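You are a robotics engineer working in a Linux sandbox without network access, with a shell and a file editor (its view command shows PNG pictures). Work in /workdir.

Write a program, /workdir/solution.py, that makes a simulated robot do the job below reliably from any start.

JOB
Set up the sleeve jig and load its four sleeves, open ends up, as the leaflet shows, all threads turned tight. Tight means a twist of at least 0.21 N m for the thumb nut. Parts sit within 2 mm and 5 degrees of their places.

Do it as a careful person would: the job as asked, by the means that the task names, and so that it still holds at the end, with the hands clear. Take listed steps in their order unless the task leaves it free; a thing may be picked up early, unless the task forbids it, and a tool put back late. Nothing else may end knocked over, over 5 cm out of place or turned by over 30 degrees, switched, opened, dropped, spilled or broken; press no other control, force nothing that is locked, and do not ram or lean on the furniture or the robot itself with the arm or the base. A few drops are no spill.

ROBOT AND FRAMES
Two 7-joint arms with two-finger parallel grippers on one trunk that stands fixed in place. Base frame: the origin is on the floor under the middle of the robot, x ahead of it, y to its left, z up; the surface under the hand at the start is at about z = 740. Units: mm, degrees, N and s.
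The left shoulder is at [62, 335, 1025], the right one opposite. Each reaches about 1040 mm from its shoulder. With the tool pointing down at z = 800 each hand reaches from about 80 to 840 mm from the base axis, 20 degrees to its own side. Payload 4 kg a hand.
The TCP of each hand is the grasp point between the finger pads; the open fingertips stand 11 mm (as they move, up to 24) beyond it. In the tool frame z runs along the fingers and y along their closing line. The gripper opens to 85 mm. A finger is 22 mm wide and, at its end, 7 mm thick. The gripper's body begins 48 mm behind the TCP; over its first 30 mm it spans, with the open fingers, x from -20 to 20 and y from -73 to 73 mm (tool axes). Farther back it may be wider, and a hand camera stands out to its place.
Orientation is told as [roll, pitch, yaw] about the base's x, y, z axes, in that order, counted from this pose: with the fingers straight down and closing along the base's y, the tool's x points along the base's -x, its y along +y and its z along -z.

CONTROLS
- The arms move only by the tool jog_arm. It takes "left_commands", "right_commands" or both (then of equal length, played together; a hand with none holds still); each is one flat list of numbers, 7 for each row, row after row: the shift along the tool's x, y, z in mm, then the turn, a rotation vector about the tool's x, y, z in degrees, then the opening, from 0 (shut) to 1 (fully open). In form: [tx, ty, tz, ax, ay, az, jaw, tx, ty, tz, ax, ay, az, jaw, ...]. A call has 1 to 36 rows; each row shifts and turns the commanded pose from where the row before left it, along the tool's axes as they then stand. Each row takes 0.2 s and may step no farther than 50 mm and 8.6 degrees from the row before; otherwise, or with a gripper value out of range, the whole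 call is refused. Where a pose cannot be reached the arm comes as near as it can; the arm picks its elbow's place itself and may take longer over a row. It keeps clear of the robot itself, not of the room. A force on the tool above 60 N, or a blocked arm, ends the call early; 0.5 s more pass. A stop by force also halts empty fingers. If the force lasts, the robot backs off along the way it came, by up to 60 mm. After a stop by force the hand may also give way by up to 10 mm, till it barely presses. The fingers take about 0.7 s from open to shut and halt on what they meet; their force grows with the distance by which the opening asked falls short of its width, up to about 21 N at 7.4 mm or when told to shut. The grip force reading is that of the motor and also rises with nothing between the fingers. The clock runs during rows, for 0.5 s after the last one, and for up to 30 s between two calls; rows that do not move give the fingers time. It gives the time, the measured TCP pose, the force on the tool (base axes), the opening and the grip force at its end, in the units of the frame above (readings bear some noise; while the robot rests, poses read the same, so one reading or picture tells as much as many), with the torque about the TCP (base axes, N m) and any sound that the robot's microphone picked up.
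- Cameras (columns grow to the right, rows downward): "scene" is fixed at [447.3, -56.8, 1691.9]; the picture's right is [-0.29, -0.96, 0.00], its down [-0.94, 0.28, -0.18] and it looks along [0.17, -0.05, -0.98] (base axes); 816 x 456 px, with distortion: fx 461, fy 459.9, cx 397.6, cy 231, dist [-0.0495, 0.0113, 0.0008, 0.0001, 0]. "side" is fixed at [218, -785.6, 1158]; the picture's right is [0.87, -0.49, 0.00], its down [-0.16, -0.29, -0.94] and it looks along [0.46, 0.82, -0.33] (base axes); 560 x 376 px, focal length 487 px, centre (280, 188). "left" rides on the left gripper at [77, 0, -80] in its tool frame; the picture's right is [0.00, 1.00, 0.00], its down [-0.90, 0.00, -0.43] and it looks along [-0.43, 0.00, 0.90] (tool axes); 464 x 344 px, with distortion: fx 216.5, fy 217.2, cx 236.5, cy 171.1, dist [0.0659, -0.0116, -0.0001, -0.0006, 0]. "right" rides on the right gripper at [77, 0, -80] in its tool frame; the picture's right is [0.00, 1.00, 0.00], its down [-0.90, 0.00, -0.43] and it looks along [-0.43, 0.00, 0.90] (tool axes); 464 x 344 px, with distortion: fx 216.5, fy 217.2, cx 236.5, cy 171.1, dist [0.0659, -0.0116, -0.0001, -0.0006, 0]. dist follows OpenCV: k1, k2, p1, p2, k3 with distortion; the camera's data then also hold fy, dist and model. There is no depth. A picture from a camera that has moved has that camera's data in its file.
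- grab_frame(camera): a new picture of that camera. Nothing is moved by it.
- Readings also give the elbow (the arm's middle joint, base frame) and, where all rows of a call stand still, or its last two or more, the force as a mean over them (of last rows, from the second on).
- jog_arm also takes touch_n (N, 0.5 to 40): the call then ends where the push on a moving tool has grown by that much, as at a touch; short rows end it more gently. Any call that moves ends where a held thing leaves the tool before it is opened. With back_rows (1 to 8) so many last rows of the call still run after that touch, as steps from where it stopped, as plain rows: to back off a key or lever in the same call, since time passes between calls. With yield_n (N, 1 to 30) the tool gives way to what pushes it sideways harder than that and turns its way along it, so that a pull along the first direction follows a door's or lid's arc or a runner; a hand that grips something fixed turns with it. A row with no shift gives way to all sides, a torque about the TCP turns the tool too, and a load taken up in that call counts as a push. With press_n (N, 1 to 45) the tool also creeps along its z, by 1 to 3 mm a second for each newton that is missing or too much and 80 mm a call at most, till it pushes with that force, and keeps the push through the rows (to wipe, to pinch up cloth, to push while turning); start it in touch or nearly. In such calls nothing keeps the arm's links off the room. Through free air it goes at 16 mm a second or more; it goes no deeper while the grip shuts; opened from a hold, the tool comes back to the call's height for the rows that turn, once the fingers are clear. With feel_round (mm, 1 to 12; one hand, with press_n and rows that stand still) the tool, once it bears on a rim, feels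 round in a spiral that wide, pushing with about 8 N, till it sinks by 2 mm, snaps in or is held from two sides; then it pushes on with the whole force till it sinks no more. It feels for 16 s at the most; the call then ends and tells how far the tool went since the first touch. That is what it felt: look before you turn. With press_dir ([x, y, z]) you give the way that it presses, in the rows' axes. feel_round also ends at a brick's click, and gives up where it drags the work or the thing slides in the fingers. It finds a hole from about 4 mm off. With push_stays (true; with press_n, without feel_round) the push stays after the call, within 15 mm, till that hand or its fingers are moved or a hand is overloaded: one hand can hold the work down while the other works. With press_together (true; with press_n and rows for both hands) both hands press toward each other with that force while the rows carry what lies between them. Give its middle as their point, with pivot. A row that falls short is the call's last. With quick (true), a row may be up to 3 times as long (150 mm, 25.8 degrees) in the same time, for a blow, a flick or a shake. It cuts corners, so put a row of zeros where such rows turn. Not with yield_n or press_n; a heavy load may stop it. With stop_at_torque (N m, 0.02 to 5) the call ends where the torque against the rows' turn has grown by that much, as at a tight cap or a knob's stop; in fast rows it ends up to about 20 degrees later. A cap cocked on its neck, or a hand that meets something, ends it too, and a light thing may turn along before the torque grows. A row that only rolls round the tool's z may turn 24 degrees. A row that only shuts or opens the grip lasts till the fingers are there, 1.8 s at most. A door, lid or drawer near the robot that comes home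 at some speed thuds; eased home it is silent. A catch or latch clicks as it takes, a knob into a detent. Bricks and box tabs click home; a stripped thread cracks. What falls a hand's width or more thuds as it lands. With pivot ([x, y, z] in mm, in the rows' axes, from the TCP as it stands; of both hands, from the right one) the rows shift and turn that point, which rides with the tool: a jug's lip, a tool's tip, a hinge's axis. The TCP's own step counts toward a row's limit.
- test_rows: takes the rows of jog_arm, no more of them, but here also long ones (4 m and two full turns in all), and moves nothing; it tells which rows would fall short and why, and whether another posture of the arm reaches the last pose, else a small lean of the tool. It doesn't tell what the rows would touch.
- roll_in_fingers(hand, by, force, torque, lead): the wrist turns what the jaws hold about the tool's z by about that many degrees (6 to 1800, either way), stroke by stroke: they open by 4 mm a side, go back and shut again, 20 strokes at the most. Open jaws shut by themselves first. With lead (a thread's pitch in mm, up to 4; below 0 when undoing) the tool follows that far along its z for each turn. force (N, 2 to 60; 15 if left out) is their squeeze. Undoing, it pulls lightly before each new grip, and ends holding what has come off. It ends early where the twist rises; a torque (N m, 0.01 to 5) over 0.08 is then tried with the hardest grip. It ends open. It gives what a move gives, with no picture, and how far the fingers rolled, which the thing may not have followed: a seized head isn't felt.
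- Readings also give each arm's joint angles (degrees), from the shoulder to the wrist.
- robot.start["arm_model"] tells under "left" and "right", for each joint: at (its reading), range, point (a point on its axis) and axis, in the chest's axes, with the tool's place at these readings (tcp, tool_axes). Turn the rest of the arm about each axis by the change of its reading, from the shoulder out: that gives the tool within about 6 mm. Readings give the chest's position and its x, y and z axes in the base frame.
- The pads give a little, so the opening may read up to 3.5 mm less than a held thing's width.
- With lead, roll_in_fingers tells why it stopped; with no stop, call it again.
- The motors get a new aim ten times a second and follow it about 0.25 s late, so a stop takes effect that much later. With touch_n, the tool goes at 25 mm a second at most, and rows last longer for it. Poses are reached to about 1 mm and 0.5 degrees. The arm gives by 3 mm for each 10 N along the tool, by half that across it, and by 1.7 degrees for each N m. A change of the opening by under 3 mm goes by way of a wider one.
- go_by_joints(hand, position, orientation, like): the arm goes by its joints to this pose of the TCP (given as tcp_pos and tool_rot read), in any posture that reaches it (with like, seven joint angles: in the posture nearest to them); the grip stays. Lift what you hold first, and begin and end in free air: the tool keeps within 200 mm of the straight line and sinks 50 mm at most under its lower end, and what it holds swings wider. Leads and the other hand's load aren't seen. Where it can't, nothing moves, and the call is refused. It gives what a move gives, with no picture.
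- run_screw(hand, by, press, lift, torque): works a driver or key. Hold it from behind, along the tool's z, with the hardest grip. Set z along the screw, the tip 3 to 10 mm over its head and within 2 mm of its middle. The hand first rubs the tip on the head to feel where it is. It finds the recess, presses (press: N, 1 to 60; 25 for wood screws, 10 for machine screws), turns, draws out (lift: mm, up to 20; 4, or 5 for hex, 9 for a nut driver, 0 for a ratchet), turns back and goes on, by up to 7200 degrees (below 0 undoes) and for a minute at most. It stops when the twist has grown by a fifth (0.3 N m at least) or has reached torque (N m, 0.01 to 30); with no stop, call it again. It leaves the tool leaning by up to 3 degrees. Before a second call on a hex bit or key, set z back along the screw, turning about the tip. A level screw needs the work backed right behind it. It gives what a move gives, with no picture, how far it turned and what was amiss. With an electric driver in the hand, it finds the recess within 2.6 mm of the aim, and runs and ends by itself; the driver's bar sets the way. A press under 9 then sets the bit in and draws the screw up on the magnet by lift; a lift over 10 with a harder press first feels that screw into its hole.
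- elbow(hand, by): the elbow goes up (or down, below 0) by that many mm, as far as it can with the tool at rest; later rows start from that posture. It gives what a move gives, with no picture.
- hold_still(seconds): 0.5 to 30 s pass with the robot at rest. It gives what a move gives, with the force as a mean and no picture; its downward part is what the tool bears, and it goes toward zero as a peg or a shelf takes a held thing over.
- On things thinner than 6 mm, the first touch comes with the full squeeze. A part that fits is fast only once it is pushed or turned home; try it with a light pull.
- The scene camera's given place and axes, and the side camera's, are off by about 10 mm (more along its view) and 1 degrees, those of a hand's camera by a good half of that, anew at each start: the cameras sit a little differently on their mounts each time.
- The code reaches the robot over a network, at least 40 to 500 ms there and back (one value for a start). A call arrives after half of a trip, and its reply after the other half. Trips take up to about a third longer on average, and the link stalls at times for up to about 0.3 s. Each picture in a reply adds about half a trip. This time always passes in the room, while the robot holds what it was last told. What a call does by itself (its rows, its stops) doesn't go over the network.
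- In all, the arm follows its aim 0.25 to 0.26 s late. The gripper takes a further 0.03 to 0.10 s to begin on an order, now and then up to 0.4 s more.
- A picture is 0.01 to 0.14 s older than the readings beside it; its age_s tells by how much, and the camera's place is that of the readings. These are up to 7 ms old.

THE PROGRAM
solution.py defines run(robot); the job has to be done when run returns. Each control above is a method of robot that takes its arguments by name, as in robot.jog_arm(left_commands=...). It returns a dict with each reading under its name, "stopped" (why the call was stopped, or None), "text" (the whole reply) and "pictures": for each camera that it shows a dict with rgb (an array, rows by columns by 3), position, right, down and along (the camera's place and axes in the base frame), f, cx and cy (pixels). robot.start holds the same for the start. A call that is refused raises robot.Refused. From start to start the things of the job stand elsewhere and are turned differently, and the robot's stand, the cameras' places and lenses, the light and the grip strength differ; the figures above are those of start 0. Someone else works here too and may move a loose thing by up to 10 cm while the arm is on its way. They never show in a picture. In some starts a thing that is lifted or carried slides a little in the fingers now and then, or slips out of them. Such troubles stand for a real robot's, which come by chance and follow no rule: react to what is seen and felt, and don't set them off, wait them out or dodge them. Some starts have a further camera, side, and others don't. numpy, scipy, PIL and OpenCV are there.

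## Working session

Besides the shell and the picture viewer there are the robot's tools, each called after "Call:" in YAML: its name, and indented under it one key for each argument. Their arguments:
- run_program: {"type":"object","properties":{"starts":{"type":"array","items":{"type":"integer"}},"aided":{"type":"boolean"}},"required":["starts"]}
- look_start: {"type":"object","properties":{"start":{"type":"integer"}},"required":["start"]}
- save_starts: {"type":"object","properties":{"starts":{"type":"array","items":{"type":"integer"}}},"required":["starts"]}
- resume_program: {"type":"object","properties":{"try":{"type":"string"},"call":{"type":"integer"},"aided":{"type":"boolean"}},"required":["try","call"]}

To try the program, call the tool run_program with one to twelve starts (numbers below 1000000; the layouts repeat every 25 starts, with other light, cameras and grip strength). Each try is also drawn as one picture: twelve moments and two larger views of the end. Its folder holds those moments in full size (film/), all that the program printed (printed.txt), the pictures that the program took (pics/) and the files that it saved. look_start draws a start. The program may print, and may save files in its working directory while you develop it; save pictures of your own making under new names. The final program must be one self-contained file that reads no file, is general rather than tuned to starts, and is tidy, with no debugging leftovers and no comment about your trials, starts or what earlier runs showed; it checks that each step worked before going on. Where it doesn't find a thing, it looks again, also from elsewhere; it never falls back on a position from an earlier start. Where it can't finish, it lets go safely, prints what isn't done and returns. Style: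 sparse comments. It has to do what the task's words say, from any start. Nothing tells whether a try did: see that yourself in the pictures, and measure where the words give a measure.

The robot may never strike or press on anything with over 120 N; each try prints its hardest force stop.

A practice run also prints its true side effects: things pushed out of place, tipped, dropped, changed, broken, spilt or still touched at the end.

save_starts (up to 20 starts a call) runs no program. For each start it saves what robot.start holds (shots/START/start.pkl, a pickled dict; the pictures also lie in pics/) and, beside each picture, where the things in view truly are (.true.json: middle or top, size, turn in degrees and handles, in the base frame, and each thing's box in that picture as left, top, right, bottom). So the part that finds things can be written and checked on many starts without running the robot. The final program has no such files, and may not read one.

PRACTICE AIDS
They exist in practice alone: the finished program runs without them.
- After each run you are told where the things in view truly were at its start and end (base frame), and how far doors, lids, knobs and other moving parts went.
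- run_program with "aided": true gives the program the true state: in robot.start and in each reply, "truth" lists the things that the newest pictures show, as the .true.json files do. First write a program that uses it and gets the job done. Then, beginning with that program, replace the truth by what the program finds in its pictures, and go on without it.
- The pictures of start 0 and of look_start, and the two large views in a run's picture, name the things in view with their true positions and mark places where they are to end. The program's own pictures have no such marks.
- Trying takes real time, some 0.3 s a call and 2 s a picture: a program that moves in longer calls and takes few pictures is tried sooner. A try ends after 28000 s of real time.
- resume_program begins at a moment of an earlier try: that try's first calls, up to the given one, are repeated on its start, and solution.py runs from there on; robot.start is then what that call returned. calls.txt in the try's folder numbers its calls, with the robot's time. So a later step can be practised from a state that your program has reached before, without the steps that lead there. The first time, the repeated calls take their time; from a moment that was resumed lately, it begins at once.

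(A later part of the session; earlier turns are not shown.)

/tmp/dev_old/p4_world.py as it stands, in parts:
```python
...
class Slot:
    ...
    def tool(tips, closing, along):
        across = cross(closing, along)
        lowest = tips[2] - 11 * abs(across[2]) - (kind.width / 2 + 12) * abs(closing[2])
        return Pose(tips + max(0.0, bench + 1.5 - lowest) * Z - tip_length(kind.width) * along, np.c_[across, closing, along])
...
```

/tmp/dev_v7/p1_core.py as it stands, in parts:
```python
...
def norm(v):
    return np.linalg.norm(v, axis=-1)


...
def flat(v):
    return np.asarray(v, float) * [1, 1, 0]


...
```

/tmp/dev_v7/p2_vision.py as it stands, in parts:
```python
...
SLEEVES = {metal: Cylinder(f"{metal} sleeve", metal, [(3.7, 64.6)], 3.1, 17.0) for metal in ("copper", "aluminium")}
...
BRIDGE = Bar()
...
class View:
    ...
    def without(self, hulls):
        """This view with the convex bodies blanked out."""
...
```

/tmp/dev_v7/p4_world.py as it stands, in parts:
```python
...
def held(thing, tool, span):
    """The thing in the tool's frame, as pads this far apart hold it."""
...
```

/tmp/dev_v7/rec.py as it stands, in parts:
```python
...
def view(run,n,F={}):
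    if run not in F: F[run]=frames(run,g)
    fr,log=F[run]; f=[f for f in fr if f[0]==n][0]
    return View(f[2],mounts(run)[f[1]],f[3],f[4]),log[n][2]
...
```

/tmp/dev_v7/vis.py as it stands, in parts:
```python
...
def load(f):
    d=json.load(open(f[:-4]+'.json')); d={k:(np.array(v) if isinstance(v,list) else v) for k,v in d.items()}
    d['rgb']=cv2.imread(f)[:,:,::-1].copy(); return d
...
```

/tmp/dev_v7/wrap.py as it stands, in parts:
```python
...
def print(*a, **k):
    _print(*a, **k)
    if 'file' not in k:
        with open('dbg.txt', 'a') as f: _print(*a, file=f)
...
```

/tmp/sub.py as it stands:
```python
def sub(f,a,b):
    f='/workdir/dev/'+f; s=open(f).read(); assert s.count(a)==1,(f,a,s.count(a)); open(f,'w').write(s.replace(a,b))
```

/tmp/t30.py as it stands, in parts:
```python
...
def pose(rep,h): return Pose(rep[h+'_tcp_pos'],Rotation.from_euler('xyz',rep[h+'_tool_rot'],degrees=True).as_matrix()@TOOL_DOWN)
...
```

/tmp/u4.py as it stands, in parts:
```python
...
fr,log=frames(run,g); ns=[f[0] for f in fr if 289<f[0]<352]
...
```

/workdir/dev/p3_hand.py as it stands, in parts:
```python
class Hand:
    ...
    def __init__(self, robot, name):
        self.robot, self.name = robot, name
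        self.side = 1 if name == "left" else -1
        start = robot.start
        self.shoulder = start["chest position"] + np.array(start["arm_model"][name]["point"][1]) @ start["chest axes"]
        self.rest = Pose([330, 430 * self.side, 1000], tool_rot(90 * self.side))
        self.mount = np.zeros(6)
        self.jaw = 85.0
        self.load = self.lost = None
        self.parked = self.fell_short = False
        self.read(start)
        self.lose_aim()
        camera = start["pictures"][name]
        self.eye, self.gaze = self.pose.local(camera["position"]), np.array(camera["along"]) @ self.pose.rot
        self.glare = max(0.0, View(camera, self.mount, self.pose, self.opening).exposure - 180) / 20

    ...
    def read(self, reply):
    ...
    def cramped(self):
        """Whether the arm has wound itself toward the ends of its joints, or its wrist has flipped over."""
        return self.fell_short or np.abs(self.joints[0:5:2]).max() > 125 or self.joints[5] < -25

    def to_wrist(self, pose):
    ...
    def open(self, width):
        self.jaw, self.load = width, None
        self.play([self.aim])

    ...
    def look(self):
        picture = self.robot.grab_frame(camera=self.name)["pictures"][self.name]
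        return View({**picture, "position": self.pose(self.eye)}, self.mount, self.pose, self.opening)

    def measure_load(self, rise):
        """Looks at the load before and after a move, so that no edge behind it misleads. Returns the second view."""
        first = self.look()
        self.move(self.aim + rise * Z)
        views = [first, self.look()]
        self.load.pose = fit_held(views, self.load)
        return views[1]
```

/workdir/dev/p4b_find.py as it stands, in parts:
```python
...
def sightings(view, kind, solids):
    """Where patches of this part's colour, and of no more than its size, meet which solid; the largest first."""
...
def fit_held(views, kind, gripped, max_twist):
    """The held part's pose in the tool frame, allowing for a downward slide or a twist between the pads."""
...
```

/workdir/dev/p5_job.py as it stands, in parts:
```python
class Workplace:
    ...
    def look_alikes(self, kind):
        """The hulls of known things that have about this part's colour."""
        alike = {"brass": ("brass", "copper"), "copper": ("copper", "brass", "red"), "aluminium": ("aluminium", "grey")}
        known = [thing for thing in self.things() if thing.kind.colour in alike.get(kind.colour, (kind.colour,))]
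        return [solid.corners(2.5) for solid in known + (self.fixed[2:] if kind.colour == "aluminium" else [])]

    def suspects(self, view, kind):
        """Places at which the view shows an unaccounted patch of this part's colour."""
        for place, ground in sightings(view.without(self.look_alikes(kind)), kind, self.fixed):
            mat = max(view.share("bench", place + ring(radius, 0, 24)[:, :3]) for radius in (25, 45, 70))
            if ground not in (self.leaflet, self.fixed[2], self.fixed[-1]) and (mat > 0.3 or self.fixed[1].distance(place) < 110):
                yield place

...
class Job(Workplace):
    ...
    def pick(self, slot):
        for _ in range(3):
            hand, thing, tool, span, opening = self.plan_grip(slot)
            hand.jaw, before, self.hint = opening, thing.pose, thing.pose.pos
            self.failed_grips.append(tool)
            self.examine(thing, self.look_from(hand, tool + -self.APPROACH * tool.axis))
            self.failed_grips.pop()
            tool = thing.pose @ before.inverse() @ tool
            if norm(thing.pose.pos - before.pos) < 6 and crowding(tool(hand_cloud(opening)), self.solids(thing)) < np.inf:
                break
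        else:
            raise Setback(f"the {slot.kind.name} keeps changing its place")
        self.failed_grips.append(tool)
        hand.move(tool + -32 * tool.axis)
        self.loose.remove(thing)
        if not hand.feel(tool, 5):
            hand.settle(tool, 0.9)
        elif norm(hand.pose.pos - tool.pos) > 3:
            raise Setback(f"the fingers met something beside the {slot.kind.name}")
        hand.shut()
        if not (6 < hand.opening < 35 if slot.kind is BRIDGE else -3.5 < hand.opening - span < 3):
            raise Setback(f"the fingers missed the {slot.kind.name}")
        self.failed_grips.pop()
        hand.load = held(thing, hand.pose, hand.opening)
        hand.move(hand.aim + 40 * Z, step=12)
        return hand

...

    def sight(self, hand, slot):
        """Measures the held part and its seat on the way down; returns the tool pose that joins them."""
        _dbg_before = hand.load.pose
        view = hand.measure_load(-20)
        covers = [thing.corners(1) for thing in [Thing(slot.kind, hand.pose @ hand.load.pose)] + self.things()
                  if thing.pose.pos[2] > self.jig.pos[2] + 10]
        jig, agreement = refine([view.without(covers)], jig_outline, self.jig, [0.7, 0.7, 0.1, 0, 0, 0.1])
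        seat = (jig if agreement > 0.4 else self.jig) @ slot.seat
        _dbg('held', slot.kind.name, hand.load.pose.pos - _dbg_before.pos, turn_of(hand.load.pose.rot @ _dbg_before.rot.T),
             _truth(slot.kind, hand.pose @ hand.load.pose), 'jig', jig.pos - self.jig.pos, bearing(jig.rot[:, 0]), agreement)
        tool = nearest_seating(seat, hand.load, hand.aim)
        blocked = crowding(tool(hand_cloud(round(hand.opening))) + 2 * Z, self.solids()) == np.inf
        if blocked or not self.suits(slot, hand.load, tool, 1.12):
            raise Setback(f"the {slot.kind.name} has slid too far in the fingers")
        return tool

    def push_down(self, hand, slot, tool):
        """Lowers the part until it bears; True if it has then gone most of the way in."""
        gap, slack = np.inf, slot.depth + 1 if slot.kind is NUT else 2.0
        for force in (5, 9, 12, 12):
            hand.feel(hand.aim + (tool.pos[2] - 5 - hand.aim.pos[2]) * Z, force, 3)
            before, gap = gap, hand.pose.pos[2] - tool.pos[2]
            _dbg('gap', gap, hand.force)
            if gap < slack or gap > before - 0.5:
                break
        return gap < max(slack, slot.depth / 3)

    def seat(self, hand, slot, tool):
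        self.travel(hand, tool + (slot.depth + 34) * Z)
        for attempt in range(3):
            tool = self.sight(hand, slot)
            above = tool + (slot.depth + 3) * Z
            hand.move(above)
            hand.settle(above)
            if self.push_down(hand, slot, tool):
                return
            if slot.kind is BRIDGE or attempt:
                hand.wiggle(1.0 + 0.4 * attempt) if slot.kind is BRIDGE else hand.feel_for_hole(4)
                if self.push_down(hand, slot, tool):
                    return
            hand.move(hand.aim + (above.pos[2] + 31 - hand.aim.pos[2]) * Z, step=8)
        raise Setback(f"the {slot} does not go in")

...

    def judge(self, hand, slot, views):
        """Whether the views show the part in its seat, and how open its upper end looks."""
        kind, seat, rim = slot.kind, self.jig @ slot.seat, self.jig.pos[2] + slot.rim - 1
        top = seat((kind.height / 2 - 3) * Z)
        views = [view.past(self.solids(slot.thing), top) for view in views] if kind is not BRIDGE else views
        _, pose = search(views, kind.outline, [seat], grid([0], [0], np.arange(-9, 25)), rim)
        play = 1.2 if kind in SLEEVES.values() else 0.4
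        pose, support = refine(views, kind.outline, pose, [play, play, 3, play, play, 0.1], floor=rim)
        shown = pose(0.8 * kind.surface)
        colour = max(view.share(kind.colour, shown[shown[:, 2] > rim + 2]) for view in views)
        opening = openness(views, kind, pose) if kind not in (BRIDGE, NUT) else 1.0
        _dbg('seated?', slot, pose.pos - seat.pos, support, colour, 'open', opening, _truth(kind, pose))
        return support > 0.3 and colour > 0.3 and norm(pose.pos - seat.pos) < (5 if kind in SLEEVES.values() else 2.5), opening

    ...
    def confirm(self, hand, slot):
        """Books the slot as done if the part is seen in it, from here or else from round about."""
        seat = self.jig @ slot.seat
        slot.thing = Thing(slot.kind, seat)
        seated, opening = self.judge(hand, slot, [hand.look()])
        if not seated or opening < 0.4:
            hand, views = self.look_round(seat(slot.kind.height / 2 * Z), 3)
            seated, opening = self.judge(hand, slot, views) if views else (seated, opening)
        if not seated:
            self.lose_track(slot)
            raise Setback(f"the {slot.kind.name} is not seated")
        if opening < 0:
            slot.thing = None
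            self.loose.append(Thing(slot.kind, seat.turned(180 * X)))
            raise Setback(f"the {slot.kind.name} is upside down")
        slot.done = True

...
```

```bash
cd /workdir/dev; cat p4b_find.py p4c_round.py
```

```text
def filled(views, kind, pose):
    """The part of the thing's body that shows its colour, in the view where that is largest."""
    return max(view.share(kind.colour, pose(0.8 * kind.surface)) for view in views)


def hidden(point, eye, solids):
    sight = np.linspace(point, eye, 60)
    return any(solid.distance(sight).min() < 0 for solid in solids)


def sightings(view, kind, solids):
    """Where patches of this part's colour, and of no more than its size, meet which solid; the largest first."""
    for area, pixel, thickness in blobs(view, kind.colour):
        line = view.camera.pos + np.arange(40, 700, 2)[:, None] * view.ray(pixel)
        distances = np.array([solid.distance(line + -min(kind.radius, 9) * Z) for solid in solids])
        hit = (distances.min(0) < 0).argmax()
        offset = view.camera.local(line[hit])
        size = area / view.focal.prod() * offset[2] ** 3 / norm(offset)
        if hit and 0.15 < size / (kind.width * max(kind.height, 20)) < 2.6 and thickness * (size / area) ** 0.5 < 2 * kind.width:
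            yield line[hit], solids[distances[:, hit].argmin()]


def fit_near(views, kind, pose, reach):
    """Fits a part that has at most slid or rolled along the level that it is on."""
    yaws = steps(12, 3) if abs(pose.axis[2]) < 0.95 else [0]
    poses = [pose.nudged(np.r_[0, 0, 0, 0, 0, yaw]) for yaw in yaws]
    _, pose = search(views, kind.outline, poses, grid(steps(reach, 1), steps(reach, 1), [0]))
    return refine(views, kind.outline, pose, [3, 3, 0.3, 0.3, 0.3, 3 * (len(yaws) > 1)], spans=(1.6, 1.4, 1.2))


def fit_standing(view, kind, place, bench):
    """The score and pose of a part that stands on the bench where the view shows this place."""
    pose, support = fit_near([view], kind, Pose(view.on_level(view.project(place), bench + kind.height / 2)), 6)
    return support * filled([view], kind, pose), pose


def fit_bridge(views, guess, solids, max_pitch, max_yaw):
    """Searches by turns for the bridge's attitude, its place along its length and its roll. Returns a score and the pose."""
    def best(poses, *shifts):
        return search(views, BRIDGE.outline, poses, grid(*shifts) @ guess.rot.T)[1]

    def tilts(pose, pitches, yaws):
        return [pose.nudged(np.r_[0, 0, 0, pitch, 0, yaw], guess.rot) for pitch in pitches for yaw in yaws]

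    def clarity(view, pose):
        return min(view.sees(pose(BRIDGE.surface)).mean() / 0.6, 1) * min(filled([view], BRIDGE, pose) / 0.7, 1)
    fits = [(0.0, guess)]
    for first_roll, max_roll in ((0, 0), (0, 48), (45, 48), (-45, 48)):
        pose = best(tilts(guess.turned(first_roll * Y), steps(max_pitch, 3), steps(max_yaw, 1.2)), steps(10, 2), [0], steps(18, 3))
        for reach in (120, 9):
            pose = search(views, BRIDGE.outline, [pose], steps(reach, 1.5)[:, None] * pose.rot[:, 1])[1]
            pose = best([pose.turned(roll * Y) for roll in steps(max_roll, 12)], steps(6, 1.5), [0], steps(8, 2))
            pose = best(tilts(pose, steps(3, 1.5), steps(0.7, 0.7)), steps(2, 1), steps(2, 2), steps(6, 2))
        pose, support = refine(views, BRIDGE.outline, pose, [4, 4, 4, 3, 8, 2], pose.rot)
        if lowest(BRIDGE, pose) > solids[0].top - 5 and gaps(pose(BRIDGE.surface), solids, 20.0).min() < 12:
            fits.append((support * max(clarity(view, pose) for view in views) * (0.8 + 0.2 * abs(pose.axis[2])), pose))
    return max(fits, key=lambda fit: fit[0])


def spot_bridge(views, jig, leaflet, solids, fallen):
    """Fits of the bridge as it lies on the mat, or, if it has fallen, on the jig."""
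    def allowed(places):
        return (leaflet.distance(places) > 12) & (norm(flat(places - jig(40 * X))) < 290)
    body, around = [(0, 0, 9, 135)], [(-24, 0, 4, 135), (24, 0, 4, 135), (0, 156, 12, 5), (0, -156, 12, 5)]
    bench, yaws = jig.pos[2] + BENCH, np.arange(-90, 90, 2)
    chart = Chart(views, jig.pos, bench + 20)
    score, guess = chart.best_match([(chart.pale, body), (chart.bench, around)], yaws, allowed)
    if score > 0.25:
        yield fit_bridge(views, guess, solids, 6, 2.4)
    if not fallen:
        return
    yield fit_bridge(views, jig @ Pose(BRIDGE_TOP * Z), solids, 9, 4.8)
    views = [view.without([leaflet.pose(grid([-28], [-225, 225], [-150, 0]))]) for view in views]
    for level in (60, 30):
        chart = Chart(views, jig.pos, bench + level, 330)
        _, guess = chart.best_match([(chart.pale, body), (1 - chart.pale, around)], yaws, allowed)
        yield fit_bridge(views, guess, solids, 21, 6)


def spot_leaflet(chart, jig):
    """The middle of the leaflet's lower edge."""
    def allowed(places):
        local = jig.local(places)
        return (local[..., 0] > 70) & (np.abs(local[..., 1]) < 200)
    pattern = [(chart.pale, [(14, 0, 12, 200)]), (chart.bench, [(-7, 0, 4, 200)])]
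    for side in (1, -1):
        pattern += [(chart.pale, [(7, 185 * side, 5, 20)]), (1 - chart.pale, [(-7, 190 * side, 4, 20), (2, 222 * side, 6, 6)])]
    score, pose = chart.best_match(pattern, np.arange(-15, 16, 1.0), allowed)
    _dbg('leaflet score', score)
    return pose if score > 0.1 else None


def fit_holder(views, jig):
    _, pose = search(views, holder_outline, [jig @ Pose(HOLDER)], grid(steps(24, 1.5), steps(24, 1.5), [0]))
    return refine(views, holder_outline, pose, [3, 3, 0.5, 0, 0, 2])


def fit_held(views, kind, gripped, max_twist):
    """The held part's pose in the tool frame, allowing for a downward slide or a twist between the pads."""
    pads, down = Pose([0, 0, 14]), unit(-Z @ views[0].tool.rot * [1, 0, 1])
    views = [view.on_tool() for view in views]
    # The camera cannot tell the part's distance, so the fit keeps to shifts across the line of sight.
    sideways = unit(cross(Y, gripped.pos - views[0].camera.pos))
    axes = np.c_[sideways, Y, cross(sideways, Y)]
    spread = [2, 0.4, 0, 0.4, 1.5, 0.4] if kind is BRIDGE else [0.5, 0.4, 0, 0.5, 1.0, 0.5]

    def telling(eye):
        """The edges that such a slide moves."""
        model = kind.outline(eye)
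        return model[(np.abs(model[:, 3:] @ gripped.rot[1]) > 0.4) | (kind is BRIDGE)]

    def score(pose):
        return min(search([view], telling, [pose], steps(1.2, 0.4)[:, None] * sideways)[0] for view in views)
    poses = [pads.turned(tilt * Y) @ pads.inverse() @ gripped for tilt in sorted(steps(max_twist, 1.5), key=abs)]
    _, found = search(views, telling, poses, np.arange(-3, 20)[:, None] * down)
    kept, slid = (refine(views, kind.outline, pose, spread, axes, spans=(2, 1.5, 1.2))[0] for pose in (gripped, found))
    shift = norm(views[0].project(slid(kind.surface)) - views[0].project(kept(kind.surface))).max()
    _dbg('kept', score(kept), 'slid', score(slid), slid.pos - gripped.pos, turn_of(slid.rot @ kept.rot.T), shift)
    twist = norm(turn_of(slid.rot @ kept.rot.T))
    return slid if shift > 3 and score(slid) > 1.3 * score(kept) + 0.05 + 0.007 * twist else kept


class Patch:
    """The patch of a part's colour that a view shows near a place."""

    def __init__(self, view, kind, place):
        self.view, self.kind = view, kind
        reach = int((kind.height / 2 + 45) * view.focal[0] / max(view.camera.local(place)[2], 50))
        self.corner = np.clip(np.round(view.project(place)).astype(int) - reach, 0, view.size - 1)
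        window = np.s_[self.corner[1]:self.corner[1] + 2 * reach, self.corner[0]:self.corner[0] + 2 * reach]
        self.free = view.free[window]
        coloured = view.colours[kind.colour][window] & self.free
        _, labels, stats, middles = cv2.connectedComponentsWithStats(coloured.astype(np.uint8))
        weight = stats[:, 4] / (1 + (3.5 * norm(middles + self.corner - view.project(place)) / reach) ** 2)
        weight[0] = 0
        self.mask = (labels == weight.argmax()) & (labels > 0)
        self.ray = view.ray(middles[weight.argmax()] + self.corner) if self.mask.sum() > 30 else None

    def overlap(self, pose):
        body = np.zeros(self.mask.shape, np.uint8)
        pixels = self.view.project(pose(0.97 * self.kind.surface)) - self.corner
        cv2.fillConvexPoly(body, cv2.convexHull(np.round(8 * pixels).astype(np.int32)), 1, shift=3)
        body = (body > 0) & self.free
        return (body & self.mask).sum() / max((body | self.mask).sum(), 1)


def overlap(patches, pose):
    return np.mean([patch.overlap(pose) for patch in patches])


def fits_askew(views, patches, kind, centre):
    """Poses at any tilt in which the part covers its patches, each with its support by edges."""
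    axes = [turn(yaw * Z) @ turn(tilt * Y) @ Z for tilt, step in ((30, 45), (60, 30), (90, 15)) for yaw in range(0, 360, step)]
    starts = []
    for pose in sorted((Pose(centre, frame_along(axis)) for axis in axes), key=lambda pose: -overlap(patches, pose)):
        if all(abs(pose.axis @ other.axis) < 0.85 for other in starts):
            starts.append(pose)
    for start in starts[:5] + [Pose(centre)]:
        twist = minimize(lambda t: -overlap(patches, start.nudged(np.r_[t, 0], start.rot)), np.zeros(5), method="Nelder-Mead",
                         options={"initial_simplex": np.vstack([np.zeros(5), np.diag([4, 4, 4, 12, 12])]), "maxfev": 120}).x
        rough = start.nudged(np.r_[twist, 0], start.rot)
        for pose in (rough, rough.turned(180 * X)):
            _, pose = search(views, kind.outline, [pose], grid(*[steps(3, 1)] * 3))
            yield refine(views, kind.outline, pose, [2, 2, 2, 6, 6, 0], pose.rot, spans=(2, 1.5, 1.2))


def fits_at_rest(views, kind, places):
    """The best poses standing, lying and standing on its head at one of these places, each with its support by edges."""
    lying = [(90, yaw) for yaw in (range(0, 180, 5) if kind in SLEEVES.values() else range(0, 360, 12))]
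    middle = np.median(places, 0)
    for attitudes in ([(0, 0)], lying, [(180, 0)]):
        _, pose = search(views, kind.outline, [resting(kind, middle, *attitude) for attitude in attitudes], places - middle)
        yield refine(views, kind.outline, pose, [2, 2, 0.05, 0, 0, 4], spans=(2, 1.5, 1.2))


def fit_round(views, kind, place, solids, confusing):
    """A score and a round part's pose, however it rests, from close views. Its ends may be swapped."""
    patches = [Patch(view.without(confusing), kind, place) for view in views]
    patches = [patch for patch in patches if patch.ray is not None]
    if len(patches) < 2:
        return 0.0, Pose(place)
    across = [np.eye(3) - np.outer(patch.ray, patch.ray) for patch in patches]
    centre = np.linalg.solve(sum(across) + 0.01 * np.eye(3),
                             sum(a @ patch.view.camera.pos for a, patch in zip(across, patches)) + 0.01 * place)
    fits = [(support * overlap(patches, pose), pose) for pose, support in fits_askew(views, patches, kind, centre)]
    centre = max(fits, key=lambda fit: fit[0])[1].pos
    fits = [(score, pose) for score, pose in fits if lowest(kind, pose) > solids[0].top - 1]
    places = put_down(centre + grid(steps(8, 1), steps(8, 1), [0]), solids)
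    fits += [(1.3 * support * overlap(patches, pose), pose) for pose, support in fits_at_rest(views, kind, places)]
    return max(fits, key=lambda fit: fit[0])


def fit_by_edges(views, kind, place, solids):
    """Like fit_round, for a part that does not stand out by its colour."""
    places = put_down(place + grid(steps(54, 1.8), steps(54, 1.8), [0]), solids)
    return max(((0.43 * support, pose) for pose, support in fits_at_rest(views, kind, places)), key=lambda fit: fit[0])


def openness(views, kind, pose):
    """About 1 if the end at +z looks open and -1 if it looks shut; 0 if no view faces it.

    A bore is dark. The shut end of a lying sleeve is dark too, but it mirrors the green mat."""
    top, total, weights = kind.height / 2, 0.0, 1e-6
    middle = pose(np.vstack([ring(share * kind.bore, top, 8)[:, :3] for share in (0.2, 0.5)]))
    for view in views:
        eye = pose.local(view.camera.pos) - top * Z
        if unit(eye)[2] < 0.4 or not view.sees(middle).all():
            continue
        if kind in NESTS.values():
            face = pose(ring((kind.bore + kind.radius) / 2, top, 24)[:, :3])
            verdict = np.log(view.colour_at(face).max() / view.colour_at(middle).max()) / 0.3 - 1
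        elif pose.axis[2] > 0.7:
            wall = pose(kind.radius * heading(bearing(eye)) + (top - np.arange(5, 14, 2)[:, None]) * Z)
            verdict = np.log(view.colour_at(wall)[0] / view.colour_at(middle)[0]) / 0.4
        else:
            beside = [view.colour_at(middle + shift * cross(pose.axis, Z)) for shift in steps(2, 1)]
            redness = max(np.log(red / green) for red, green, _ in beside)
            verdict = (redness - 0.5) / 0.3 if kind.colour == "copper" else (redness + 0.22) / 0.12
        weight = (100 * unit(eye)[2] / norm(eye)) ** 4
        total, weights = total + weight * verdict, weights + weight
    return total / weights


def open_end_lead(views, kind, pose):
    """How much more the end at +z looks open than the other one."""
    _dbg('ends', [openness(views, kind, end) for end in (pose, pose.turned(180 * X))])
    return openness(views, kind, pose) - openness(views, kind, pose.turned(180 * X))
```

```bash
cd /workdir/dev; cat p4_world.py; cat wrap.py build.sh final.py rec.py
```

```text
class Solid:
    """A box whose upright edges are rounded by `radius`."""

    def __init__(self, pose, half, radius=0.0):
        self.pose, self.half, self.radius = pose, np.array(half, float), radius

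    @property
    def top(self):
        return self.corners()[:, 2].max()

    def distance(self, points):
        q = np.abs(self.pose.local(points)) - self.half
        around = q[..., :2] + self.radius
        side = norm(np.maximum(around, 0)) + np.minimum(around.max(-1), 0) - self.radius
        return np.hypot(np.maximum(side, 0), np.maximum(q[..., 2], 0)) + np.minimum(np.maximum(side, q[..., 2]), 0)

    def corners(self, margin=0.0):
        rim = ring(self.radius + margin, 0, 24)[:, :3]
        inner = self.half + [-self.radius, -self.radius, margin]
        return self.pose((grid(*[(-1, 1)] * 3)[:, None] * inner + rim).reshape(-1, 3))


class Thing(Solid):
    def __init__(self, kind, pose):
        super().__init__(pose, kind.half, kind.radius)
        self.kind = kind


class Slot:
    """A part's place in the jig's frame. Its foot meets the jig at `entry`; `rim` is the surface round it."""

    def __init__(self, kind, y, bottom, entry, rim, max_lean):
        self.kind, self.depth, self.rim, self.max_lean = kind, entry - bottom, rim, max_lean
        self.seat = Pose([0, y, bottom + kind.height / 2])
        self.thing, self.done = None, False

    def __str__(self):
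        y = self.seat.pos[1]
        return self.kind.name + (f" {abs(y):.0f} mm {'left' if y > 0 else 'right'} of the middle" if y else "")


def fixtures(jig, holder):
    def block(frame, x, y, half_x, half_y, low, high, radius=0.0):
        return Solid(frame @ Pose([x, y, (low + high) / 2]), (half_x, half_y, (high - low) / 2), radius)
    solids = [block(jig, 0, 0, 2000, 2000, BENCH - 100, BENCH), block(jig, 0, 0, 57.5, 150, BENCH, PLATE_TOP),
              block(jig, 30, OTHER_STATION - 300, 102, 300, BENCH, 15),
              block(holder, 0, 0, 40, 37.5, -26, 0), block(holder, 0, 0, 66, 11, -26, -20)]
    for side in (1, -1):
        solids += [block(jig, 0, 52 * side, 46.5, 46.5, PLATE_TOP, 0, 46.5), block(jig, 135, 100 * side, 30, 7, BENCH, -31),
                   block(jig, 0, 128 * side, 9, 9, PLATE_TOP, POST_SHOULDER, 9), block(jig, 0, 128 * side, 4, 4, 0, STUD_TOP, 4)]
        solids += [block(jig, x, 137 * side, 6, 6, PLATE_TOP, -29, 6) for x in (-44, 44)]
    return solids


def leaflet_solid(lower_edge):
    return Solid(lower_edge @ Pose([0, 0, 0], turn(30 * Y)) @ Pose([20, 0, 148]), (22, 218, 155))


@functools.lru_cache
def hand_cloud(opening):
    """Points on the outside of the fingers, the gripper, its camera and the wrist, in the tool frame."""
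    points = []
    for hull, spacing in zip(finger_hulls(opening), (5, 5, 11, 11)):
        profile = hull[::2]
        for a, b in zip(profile, np.roll(profile, -1, 0)):
            line = np.linspace(a, b, int(norm(b - a) / spacing) + 2)[:-1]
            points += [line * [across, 1, 1] for across in np.linspace(-1, 1, int(2 * abs(a[0]) / spacing) + 1)]
    points += [ring(radius, z, 16)[:, :3] for radius, z in ((38, -78), (40, -110), (48, -150), (48, -200), (50, -260), (55, -320))]
    points += [grid([62, 80, 98], [-18, 0, 18], [-70, -90, -112]), grid([60, 90, 120], [-40, 0, 40], [-130, -165]),
               grid([-62], [-28, 0, 28], [-95, -120, -145])]
    return np.vstack(points)


def gaps(points, solids, limit):
    """The distance from the points to each solid that may be within the limit."""
    middle = points.mean(0)
    size = norm(points - middle).max()
    return np.array([solid.distance(points).min() for solid in solids if solid.distance(middle) < size + limit] + [limit])


def put_down(places, solids):
    """The places, each on the highest of the solids that stands there."""
    tops = [np.where(solid.distance(flat(places) + (solid.top - 0.5) * Z) < 0, solid.top, 0) for solid in solids]
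    return flat(places) + np.max(tops, 0)[:, None] * Z


def crowding(points, solids):
    near = gaps(points, solids, 10.0)
    return np.inf if near.min() < 0.5 else 0.6 * (np.maximum(10 - near, 0) ** 2).sum()


def lean_of(tool):
    return angle(tool.axis, -Z)


def lowest(kind, pose):
    return pose(kind.surface)[:, 2].min()


def lowest_fingertip(tool, span):
    return tool(grid([-11, 11], [-span / 2 - 11, span / 2 + 11], [tip_length(span)]))[:, 2].min()


def gripping(tips, closing, along, span, floor):
    """The tool pose with its fingertips at a point, or as far above it as the floor asks."""
    tool = Pose(tips - tip_length(span) * along, np.c_[cross(closing, along), closing, along])
    return tool + max(0.0, floor - lowest_fingertip(tool, span)) * Z


def bridge_grasps(pose, floor):
    """Grips across the bridge's width; if it is far rolled over, upright grips that reach down round all of it."""
    length = pose.rot[:, 1]
    across = unit(cross(length, Z))
    down = cross(length, across)
    rolled = (np.degrees(np.arctan2(pose.axis @ across, -pose.axis @ down)) + 90) % 180 - 90
    square, deep = (turn(rolled * length), 10) if abs(rolled) < 12 else (np.eye(3), 14)
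    for side, roll, pitch, shift, sink in itertools.product((1, -1), steps(20, 5), steps(24, 12), steps(50, 25), (0, 8)):
        rot = square @ turn(roll * length) @ turn(pitch * across)
        span = np.ptp(pose(BRIDGE.surface) @ rot @ across)
        tool = gripping(pose.pos + shift * length + deep * rot @ down, side * rot @ across, rot @ down, span, floor - sink)
        _, y, z = tool.local(pose(grid([-15, 15], [shift], [-5, 5]))).T
        if max(z[y > y.max() - 4].min(), z[y < y.min() + 4].min()) < tip_length(span) - 2.5:
            yield tool, span, 3 * abs(roll) + (1 + abs(rolled) / 12) * abs(pitch) + 0.8 * abs(shift) + sink


def side_grasps(kind, pose, floor, slants):
    """Grips across a round part, with the fingers at a slant to its axis."""
    _, top, bottom = kind.sections[0]
    spine = pose(np.arange(bottom + 0.5, top)[:, None] * Z)
    level = unit(cross(Z, pose.axis)) if abs(pose.axis[2]) < 0.999 else Y
    for spin, slant in itertools.product(range(0, 360, 15), slants):
        closing = turn(spin * pose.axis) @ level
        forward = cross(closing, pose.axis)
        sine, cosine = np.sin(np.radians(slant)), np.cos(np.radians(slant))
        along = sine * forward - cosine * pose.axis
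        if angle(along, -Z) > MAX_LEAN or abs(closing[2]) > 0.55:
            continue
        deep = min(kind.height - 1.5, 24 if abs(cosine) > 0.6 else kind.height / 2 + 11)
        across = 9 * sine if slant < 125 else min(9 * sine, max(kind.radius - 1.5 + 11 * cosine, 0))
        depths = [(kind.grip_depth, 0)] * (slant < 40) + [(deep, 5)] * (slant > 25)
        for (depth, extra), side, offset in itertools.product(depths, (1, -1), (0, 4, -4)):
            tips = pose.pos + np.copysign(1, cosine) * (kind.height / 2 - depth + 11 * sine) * pose.axis + across * forward
            tool = gripping(tips + offset * cross(closing, along), side * closing, along, kind.width, floor)
            x, _, z = tool.local(spine).T
            contact = ((np.abs(x) < 11) & (z < tip_length(kind.width))).sum()
            overreach = (tool(grid([-11, 11], [0], [tip_length(kind.width)])) - pose.pos) @ forward
            if contact >= 4 and overreach.max() > 2.2:
                yield tool, kind.width, lean_of(tool) + extra + 4 * abs(offset) + 4 * max(0, 9 - contact) + 60 * abs(closing[2])


def end_grasps(kind, pose, floor):
    """Grips on the two ends of a lying part."""
    across = unit(cross(pose.axis, Z))
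    for side, lean, offset in itertools.product((1, -1), steps(30, 15), steps(8, 4)):
        along = turn(lean * pose.axis) @ cross(pose.axis, across)
        tool = gripping(pose.pos + 9 * along + offset * across, side * pose.axis, along, kind.height, floor)
        if tool.local(pose.pos)[2] < tip_length(kind.height) - 1:
            yield tool, kind.height, 30 + lean_of(tool) + 2 * abs(offset)


def grasps(thing, slants=(0, 10, 20, 30, 36, 42, 48, 60, 75, 90, 105, 120, 132, 138, 150, 165, 180)):
    """Ways to grip a thing: (tool pose, width between the pads, cost)."""
    kind, pose = thing.kind, thing.pose
    floor = lowest(kind, pose) + (0.7 if kind in SLEEVES.values() else 1.5)
    if kind is BRIDGE:
        return list(bridge_grasps(pose, floor))
    return [*side_grasps(kind, pose, floor, slants), *(end_grasps(kind, pose, floor) if abs(pose.axis[2]) < 0.3 else ())]


def held(thing, tool, span):
    """The thing in the tool's frame, as pads this far apart hold it."""
    pose = tool.inverse() @ thing.pose
    if thing.kind is BRIDGE:
        pose = pose.turned(180 * Y) if pose.axis[2] > 0 else pose
        length = unit(pose.rot[:, 1] * [1, 0, 1])
        up = Y if span < 18 else unit(pose.axis * [1, abs(pose.axis[1]) > 0.12, 1])
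        rot = np.c_[unit(cross(length, up)), length, unit(cross(cross(length, up), length))]
    elif abs(pose.axis[1]) > 0.7:
        rot = turn(-90 * np.sign(pose.axis[1]) * X)
    else:
        axis = unit(pose.axis * [1, 0, 1])
        rot = np.c_[cross(Y, axis), Y, axis]
    return Thing(thing.kind, Pose(pose.pos * [1, 0, 1], rot))


def seatings(seat, load):
    """The tool poses that put the held part at `seat`."""
    back = load.pose.inverse()
    tools = [seat.turned(spin * Z) @ back for spin in range(0, 360, 180 if load.kind is BRIDGE else 15)]
    return [tool for tool in tools if lean_of(tool) < MAX_LEAN]


def nearest_seating(seat, load, tool):
    if load.kind is BRIDGE:
        tools = [seat.turned(spin * Z) @ load.pose.inverse() for spin in (0, 180)]
        return max(tools, key=lambda pose: np.trace(pose.rot.T @ tool.rot))
    part = tool @ load.pose
    return Pose(seat.pos, turn(swing(part.axis, seat.axis)) @ part.rot) @ load.pose.inverse()


def resting(kind, place, tilt, yaw=0.0):
    """The pose of a part that stands (tilt 0), lies (90) or stands on its head (180) on this place."""
    pose = Pose(place, turn(yaw * Z) @ turn(tilt * Y))
    return pose + (pose.pos[2] - lowest(kind, pose)) * Z


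def headroom(tool, opening):
    """How high the fingertips are, or the rest of the hand less a margin if that is lower."""
    cloud = hand_cloud(round(opening + 9))
    return (tool(cloud)[:, 2] - 5 * (cloud[:, 2] < -40)).min()


def best_rest(load, room):
    """The most upright tilt at which the held part can be put on the bench with this much headroom."""
    for tilt in (0, 90) if load.kind is not BRIDGE else (0, 15, 30, 45):
        if any(headroom(tool, load.kind.width) > room and (load.kind is not BRIDGE or abs(tool.rot[2, 1]) < 0.4)
               for tool in seatings(resting(load.kind, np.zeros(3), tilt), load)):
            return tilt
    return 180 if load.kind is not BRIDGE else 54


# ---- development wrapper ----
import pickle as _pk, time as _tm, traceback as _tb
np.set_printoptions(precision=1, suppress=True, linewidth=200)
class _Rec:
    def __init__(s, robot):
        s._r = robot; s.start = robot.start; s.Refused = robot.Refused; s.log = [('start', {}, s._strip(robot.start))]; s.n = 0
        s.f = open('calls.log', 'w'); s.truth = None
    def _strip(s, rep):
        return {k: ({c: {a: b for a, b in p.items() if a != 'rgb'} for c, p in v.items()} if k == 'pictures' else v) for k, v in rep.items()}
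    def __getattr__(s, name):
        def call(**k):
            rep = getattr(s._r, name)(**k); s.n += 1
            s.log.append((name, k, s._strip(rep)))
            h = k.get('hand') or k.get('camera') or ('left' if 'left_commands' in k else 'right')
            ex = {a: (b[:110] if isinstance(b, str) else b) for a, b in rep.items() if not a.startswith(('left_', 'right_', 'chest', 'stopped in', 'stops so')) and a not in ('text', 'pictures', 'truth', 'clock', 'taken') and b is not None and 'joints allow' not in a}
            o = {a: b for a, b in k.items() if 'commands' not in a and a not in ('hand', 'camera')}
            if h + '_tcp_pos' in rep:
                g = lambda a: str(rep[h + '_' + a]).replace(',', '')
                print(s.n, rep['clock'], h[0], name[:4], o or '', g('tcp_pos'), g('tool_rot'), 'F', g('wrist_force'), 'Tz', rep[h + '_ft_torque'][2], 'o', g('opening'), 'j7', rep[h + '_joint angles'][6], ex or '', file=s.f, flush=True)
            else:
                print(s.n, h[0], name, ex or '', file=s.f, flush=True)
            if 'truth' in rep: s.truth = rep['truth']
            return rep
        return call
_real_run = run
def run(robot):
    global _REC
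    _REC = r = _Rec(robot); t = _tm.time()
    try: _real_run(r)
    finally:
        _pk.dump(r.log, open('log.pkl', 'wb')); print('real time', round(_tm.time() - t), 'cpu', round(_tm.process_time()))
_print = print
def print(*a, **k):
    _print(*a, **k)
    if 'file' not in k:
        with open('dbg.txt', 'a') as f: _print(*a, file=f)
def _dbg(*a):
    with open('dbg.txt', 'a') as f: _print(f'[{_REC.n} {_REC.clock():.0f}]', *[round(float(x), 2) if isinstance(x, float) else x for x in a], file=f)
def _truth(kind, pose):
    t = _REC.truth
    if not t: return ''
    t = [q for q in (t['things'] if isinstance(t, dict) else t) if q['name'] == kind.name]
    if not t: return 'truth: none'
    q = min(t, key=lambda q: norm(q['centre'] - pose.pos))
    return f"truth-est {np.array(q['centre']) - pose.pos} tilt {q['tilt']} yaw {q['yaw']}"
_Rec.clock = lambda s: next(r['clock'] for _, _, r in s.log[::-1] if 'clock' in r)
#!/bin/sh
cd /workdir; cat dev/p1_core.py dev/p2_vision.py dev/p3_hand.py dev/p4_world.py dev/p4b_find.py dev/p4c_round.py dev/p5_job.py dev/wrap.py $@ > solution.py; python3 -m py_compile solution.py; python3 -m pyflakes solution.py 2>/dev/null
"""Builds the clean solution.py: the parts without their debugging lines."""
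import ast, sys
parts = 'p1_core p2_vision p3_hand p4_world p4b_find p4c_round p5_job'.split()
src = ''.join(open(f'/workdir/dev/{p}.py').read() for p in parts)
drop = set()
for node in ast.walk(ast.parse(src)):
    if isinstance(node, (ast.Expr, ast.Assign)) and any(isinstance(n, ast.Name) and n.id.startswith('_dbg') for n in ast.walk(node)):
        drop |= set(range(node.lineno, node.end_lineno + 1))
out = ''.join(l for i, l in enumerate(src.splitlines(True), 1) if i not in drop)
assert '_dbg' not in out and '_truth' not in out
compile(out, 'solution.py', 'exec')
open(sys.argv[1] if len(sys.argv) > 1 else '/workdir/solution.py', 'w').write(out)
print(len(out.splitlines()), 'lines; longest', max(map(len, out.splitlines())))
import sys,re; sys.path.insert(0,'/workdir/dev')
from off import *
g=code('p1_core.py','p2_vision.py','p3_hand.py','p4_world.py','p4b_find.py','p4c_round.py'); globals().update({k:v for k,v in g.items() if k[0]!='_'})
g['_dbg']=lambda *a:None
K={k.name:k for k in (*NESTS.values(),*SLEEVES.values(),NUT,BRIDGE)}
import os
def logfile(run): return f'/workdir/runs/{run}/'+('dbg.txt' if os.path.exists(f'/workdir/runs/{run}/dbg.txt') else 'printed.txt')
def mounts(run):
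    M={}
    if int(run[:3])<=14:
        N={**pickle.load(open('/tmp/newcal0.pkl','rb')),**pickle.load(open('/tmp/newcal1.pkl','rb'))}
        if (run,'left') in N: return {h:N[run,h][0] for h in ('left','right')}
    for l in open(logfile(run)):
        m=re.search(r'calibrated (\w+) \[(.*?)\]',l)
        if m: M[m[1]]=np.array(m[2].split(),float)
    return M
def view(run,n,F={}):
    if run not in F: F[run]=frames(run,g)
    fr,log=F[run]; f=[f for f in fr if f[0]==n][0]
    return View(f[2],mounts(run)[f[1]],f[3],f[4]),log[n][2]
def crop(v,im,p,sc,r=60):
    u=v.project(p).astype(int); u=np.clip(u,r,v.size-r)
    return im[(u[1]-r)*sc:(u[1]+r)*sc,(u[0]-r)*sc:(u[0]+r)*sc]

def tr(rep,name,near):
    t=rep.get('truth')
    if not t: return None
    t=t['things'] if isinstance(t,dict) else t
    t=[q for q in t if q['name']==name]
    return min(t,key=lambda q:norm(q['centre']-np.array(near))) if t else None
def scene(run,name):
    L=open(logfile(run)).read()
    m=re.search(r'calibrated right \[.*?\] \[(.*?)\] (\S+)',L); jig=Pose(np.array(m[1].split(),float),turn(float(m[2])*Z))
    h=np.array(re.search(r'holder \[(.*?)\]',L)[1].split(),float); holder=jig@Pose(h)
    S=fixtures(jig,holder)
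    if 'sleeve' in name or 'nut' in name: S.append(Thing(BRIDGE,jig@Pose([0,0,29])))
    return jig,holder,S
def last_views(run,n,count=3):
    fr,_=frames(run,g) if run not in view.__defaults__[0] else view.__defaults__[0][run]
    ns=[f[0] for f in fr if f[0]<=n][-count:]
    return [view(run,k)[0] for k in ns],view(run,ns[-1])[1]
```

```bash
cd /workdir; cat /tmp/sub.py; cat /tmp/u4.py; cat > /tmp/v1.py <<'E'
import pickle,glob,numpy as np
np.set_printoptions(precision=0,suppress=True,linewidth=200)
for d in sorted(glob.glob('/workdir/runs/02[5-7]*')):
    try: log=pickle.load(open(d+'/log.pkl','rb'))
    except Exception as e: print(d,e); continue
    out=[]
    for h in ('left','right'):
        J=np.array([r[h+'_joint angles'] for _,_,r in log if h+'_joint angles' in r])
        out.append(f"{J[0,:3]} j1 {J[:,0].min():.0f}..{J[:,0].max():.0f} j2 {J[:,1].min():.0f}..{J[:,1].max():.0f} j3 {J[:,2].min():.0f}..{J[:,2].max():.0f}")
    print(d[-13:],*out,sum(n=='go_by_joints' for n,_,_ in log),sep=' | ')
print(log[0][2]['arm_model']['right']['range'])
E
python3 /tmp/v1.py
```

```text
def sub(f,a,b):
    f='/workdir/dev/'+f; s=open(f).read(); assert s.count(a)==1,(f,a,s.count(a)); open(f,'w').write(s.replace(a,b))
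exec(open('/workdir/dev/rec.py').read())
run='027_start3006'; k=K['copper sleeve']
jig,holder,S=scene(run,'sleeve')
T=[Thing(NESTS[c],jig@Pose([0,y,1])) for y,c,_ in STATIONS]+[Thing(NUT,jig@Pose([0,y,42])) for y in POSTS]+[Thing(SLEEVES[m],jig@Pose([0,y,28])) for y,_,m in STATIONS[:3]]
alike=[t.corners(2.5) for t in T if t.kind.colour in ('copper','brass','red')]
fr,log=frames(run,g); ns=[f[0] for f in fr if 289<f[0]<352]
for n in ns:
    v=view(run,n)[0]
    if n in (293,301,316,324,326,328,330,338): 
        print(n,v.camera.pos,[ (p.round(0)) for p,_ in sightings(v.without(alike),k,S)][:3],'| no nests',[p.round(0) for p,_ in sightings(v.without(alike[2:]),k,S)][:3])
V=[view(run,n)[0] for n in (285,287,289)]
for place in ([655,-144,823],[655,-144,843],[655,-144,813]):
    place=np.array(place,float)
    C=[v.past(S+T,place).without(t.corners(1.5) for t in T if t.kind.width==k.width) for v in V]
    for al in (alike,alike[2:]):
        s,p=fit_round(C,k,place,S+T,al); print(place,len(al),round(s,2),p.pos,p.axis)
    s,p=fit_by_edges(C,k,place,S+T); print(' edges',round(s,2),p.pos,p.axis)
print(ns)
025_start2100 | [ 16.  22. -23.] j1 -36..46 j2 0..51 j3 -38..7 | [-47.  23. -89.] j1 -94..42 j2 1..77 j3 -89..47 | 0
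025_start2101 | [ 13.  21. -25.] j1 -41..48 j2 0..53 j3 -42..2 | [26. 31. 54.] j1 -52..49 j2 1..77 j3 -39..56 | 0
025_start2103 | [ -3.  30. -39.] j1 -68..37 j2 1..86 j3 -68..-7 | [-26.  32. -65.] j1 -89..35 j2 1..78 j3 -74..41 | 0
025_start2104 | [  7.  19. -30.] j1 -42..44 j2 1..73 j3 -41..-2 | [-43.  39. -86.] j1 -94..41 j2 1..78 j3 -91..49 | 0
025_start2105 | [ 12.  21. -26.] j1 -40..45 j2 0..66 j3 -40..2 | [39. 29. 66.] j1 -39..39 j2 1..71 j3 -38..66 | 0
025_start2106 | [-37.  32. -75.] j1 -95..20 j2 1..63 j3 -85..-9 | [-26.  31. -66.] j1 -85..32 j2 1..79 j3 -68..36 | 0
025_start2107 | [ 12.  20. -26.] j1 -44..46 j2 0..76 j3 -44..2 | [-41.  34. -85.] j1 -94..49 j2 1..77 j3 -92..54 | 0
025_start2108 | [-11.  31. -48.] j1 -63..33 j2 1..60 j3 -51..-15 | [-22.  33. -62.] j1 -82..41 j2 1..77 j3 -64..42 | 0
025_start2109 | [-40.  27. -88.] j1 -95..29 j2 1..73 j3 -91..-10 | [-13.  16. -47.] j1 -78..36 j2 0..76 j3 -59..45 | 0
025_start2110 | [  6.  24. -36.] j1 -53..45 j2 1..72 j3 -47..-4 | [-32.  21. -75.] j1 -46..52 j2 0..74 j3 -75..52 | 0
025_start2111 | [ -9.   6. -27.] j1 -53..35 j2 1..68 j3 -45..3 | [  8.  19. -28.] j1 -48..40 j2 0..72 j3 -41..42 | 0
025_start2112 | [ -8.  28. -41.] j1 -62..42 j2 1..72 j3 -50..-7 | [ -1.  18. -38.] j1 -59..47 j2 1..70 j3 -44..47 | 0
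026_start2113 | [  8.  19. -30.] j1 -42..44 j2 1..75 j3 -41..-1 | [-47.  38. -88.] j1 -94..29 j2 0..80 j3 -93..48 | 0
026_start2114 | [  2.   8. -18.] j1 -40..36 j2 1..77 j3 -38..11 | [ -4.  31. -41.] j1 -58..37 j2 2..66 j3 -43..34 | 0
026_start2115 | [  4.  17. -30.] j1 -50..38 j2 0..64 j3 -44..4 | [ -4.  30. -40.] j1 -57..38 j2 0..73 j3 -47..43 | 0
026_start2116 | [-10.  24. -34.] j1 -93..76 j2 -25..77 j3 -93..39 | [-13.  16. -48.] j1 -66..33 j2 1..76 j3 -48..38 | 2
026_start2117 | [ 10.  21. -28.] j1 -45..43 j2 0..71 j3 -42..16 | [-37.  34. -81.] j1 -95..37 j2 1..77 j3 -89..46 | 0
026_start2118 | [-14.  24. -60.] j1 -95..33 j2 2..79 j3 -88..-19 | [-35.  20. -74.] j1 -91..44 j2 1..69 j3 -77..48 | 0
026_start2119 | [ 14.  20. -24.] j1 -36..42 j2 1..76 j3 -35..4 | [-41.  33. -76.] j1 -95..36 j2 1..77 j3 -83..42 | 0
026_start2120 | [-10.  24. -39.] j1 -58..39 j2 0..71 j3 -48..-6 | [-13.  26. -44.] j1 -62..31 j2 1..74 j3 -46..47 | 0
026_start2121 | [  9.  17. -24.] j1 -45..46 j2 1..49 j3 -44..2 | [-41.  32. -78.] j1 -95..51 j2 0..73 j3 -87..53 | 0
026_start2122 | [-10.  30. -48.] j1 -74..39 j2 1..75 j3 -55..-10 | [-29.  29. -65.] j1 -93..63 j2 0..81 j3 -80..45 | 0
026_start2123 | [-25.  32. -64.] j1 -96..25 j2 1..77 j3 -97..-16 | [-20.  30. -55.] j1 -80..42 j2 1..78 j3 -62..48 | 0
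026_start2124 | [  5.  11. -21.] j1 -47..44 j2 1..68 j3 -42..3 | [  2.  21. -38.] j1 -56..56 j2 1..73 j3 -43..56 | 0
027_start3000 | [ 18.  22. -22.] j1 -35..46 j2 0..52 j3 -37..8 | [-34.  33. -71.] j1 -94..44 j2 1..77 j3 -80..48 | 0
027_start3001 | [ 20.  23. -20.] j1 -36..50 j2 0..52 j3 -38..8 | [29. 24. 56.] j1 -50..50 j2 1..77 j3 -38..56 | 0
027_start3002 | [ 16.  22. -23.] j1 -40..49 j2 0..52 j3 -40..5 | [-42.  32. -77.] j1 -94..48 j2 1..73 j3 -86..54 | 0
027_start3003 | [  7.  17. -28.] j1 -40..40 j2 1..56 j3 -39..2 | [-37.  33. -74.] j1 -93..35 j2 1..78 j3 -80..42 | 0
027_start3004 | [ -4.  29. -38.] j1 -54..42 j2 1..73 j3 -46..-9 | [-27.  32. -68.] j1 -91..43 j2 1..77 j3 -76..49 | 0
027_start3005 | [  0.  33. -40.] j1 -36..0 j2 1..33 j3 -40..-16 | [120. -35.  82.] j1 -16..175 j2 -55..0 j3 5..96 | 1
027_start3006 | [ -7.  26. -34.] j1 -51..45 j2 -0..61 j3 -44..27 | [-30.  23.  18.] j1 -94..37 j2 0..77 j3 -86..37 | 0
027_start3007 | [  2.  21. -38.] j1 -57..42 j2 1..77 j3 -48..-5 | [-34.  20. -74.] j1 -93..50 j2 1..77 j3 -79..54 | 0
027_start3008 | [-21.  26. -48.] j1 -65..34 j2 2..60 j3 -50..-14 | [-10.  18. -47.] j1 -62..43 j2 1..76 j3 -47..43 | 0
027_start3009 | [-27.  19. -46.] j1 -69..94 j2 1..89 j3 -75..36 | [  4.  20. -36.] j1 -53..61 j2 1..74 j3 -55..46 | 0
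027_start3010 | [ 10.  20. -28.] j1 -49..49 j2 1..72 j3 -45..-0 | [-39.  18. -76.] j1 -93..51 j2 1..77 j3 -80..52 | 0
027_start3011 | [-43.  27. -72.] j1 -94..25 j2 1..76 j3 -91..-14 | [ 10.  21. -29.] j1 -62..56 j2 1..77 j3 -65..42 | 0
[[-175.0, 175.0], [-126.0, 126.0], [-175.0, 175.0], [2.0, 145.0], [-175.0, 175.0], [-117.0, 117.0], [-175.0, 175.0]]
```

```bash
cd /workdir; cp -r dev /tmp/dev_v8; cat > /tmp/e1.py <<'E'
exec(open('/tmp/sub.py').read())
sub('p3_hand.py','''        self.load = self.lost = None
''','''        self.load = self.gripped = self.lost = None
''')
sub('p3_hand.py','''        """Whether the arm has wound itself toward the ends of its joints, or its wrist has flipped over."""
        return self.fell_short or np.abs(self.joints[0:5:2]).max() > 125 or self.joints[5] < -25
''','''        """Whether the arm has wound itself toward the ends of its joints, or its shoulder or wrist has flipped over."""
        return self.fell_short or (np.abs(self.joints[0:5:2]) > [108, 125, 125]).any() or self.joints[[1, 5]].min() < -25
''')
sub('p3_hand.py','''    def measure_load(self, rise):
''','''    def measure_load(self, rise, max_twist=30):
''')
sub('p3_hand.py','''fit_held(views, self.load)''','''fit_held(views, self.load.kind, self.gripped, max_twist)''')
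sub('p5_job.py','''        hand.load = held(thing, hand.pose, hand.opening)
''','''        hand.load = held(thing, hand.pose, hand.opening)
        hand.gripped = hand.load.pose
''')
sub('p5_job.py','''    def sight(self, hand, slot):''','''    def sight(self, hand, slot, max_twist):''')
sub('p5_job.py','''        view = hand.measure_load(-20)
''','''        view = hand.measure_load(-20, max_twist)
''')
sub('p5_job.py','''            tool = self.sight(hand, slot)
''','''            tool = self.sight(hand, slot, 0 if slot.kind in SLEEVES.values() and attempt < 2 else 30)
''')
sub('p5_job.py','''        return gap < max(slack, slot.depth / 3)
''','''        return gap < max(slack, slot.depth / 3) and norm(flat(hand.pose.pos - tool.pos)) < 6
''')
sub('p5_job.py','''    def judge(self, hand, slot, views):''','''    def judge(self, slot, views, needed):''')
sub('p5_job.py','''        return support > 0.3 and colour''','''        return support > needed and colour''')
sub('p5_job.py','''self.judge(hand, slot, [hand.look()])''','''self.judge(slot, [hand.look()], 0.42)''')
sub('p5_job.py','''self.judge(hand, slot, views) if views''','''self.judge(slot, views, 0.3) if views''')
sub('p5_job.py','''        for place, ground in sightings(view.without(self.look_alikes(kind)), kind, self.fixed):
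''','''        grounds = self.fixed + [slot.thing for slot in self.slots if slot.kind is BRIDGE and slot.thing]
        for place, ground in sightings(view.without(self.look_alikes(kind)), kind, grounds):
''')
E
python3 /tmp/e1.py; grep -n "seated?" runs/02[567]*/dbg.txt | awk '{for(i=1;i<=NF;i++) if($i=="open") print $4,$5,$(i-2)}' | sed 's/ [0-9]* / /' | python3 -c "
import sys,collections,numpy as np
D=collections.defaultdict(list)
for l in sys.stdin:
    p=l.split(); D[' '.join(p[:2])[:12] if p[0]!='guide' else 'bridge'].append(float(p[-1]))
for k,v in D.items(): print(k,len(v),np.percentile(v,[0,5,15,50]).round(2))
"
```

```text
blue nest 73 [0.25 0.57 0.62 0.71]
red nest 75 [0.28 0.54 0.6  0.69]
bridge 39 [0.05 0.1  0.59 0.7 ]
thumb nut 71 [0.45 0.56 0.64 0.73]
aluminium sl 72 [0.34 0.42 0.48 0.56]
copper sleev 72 [0.29 0.35 0.45 0.56]
```

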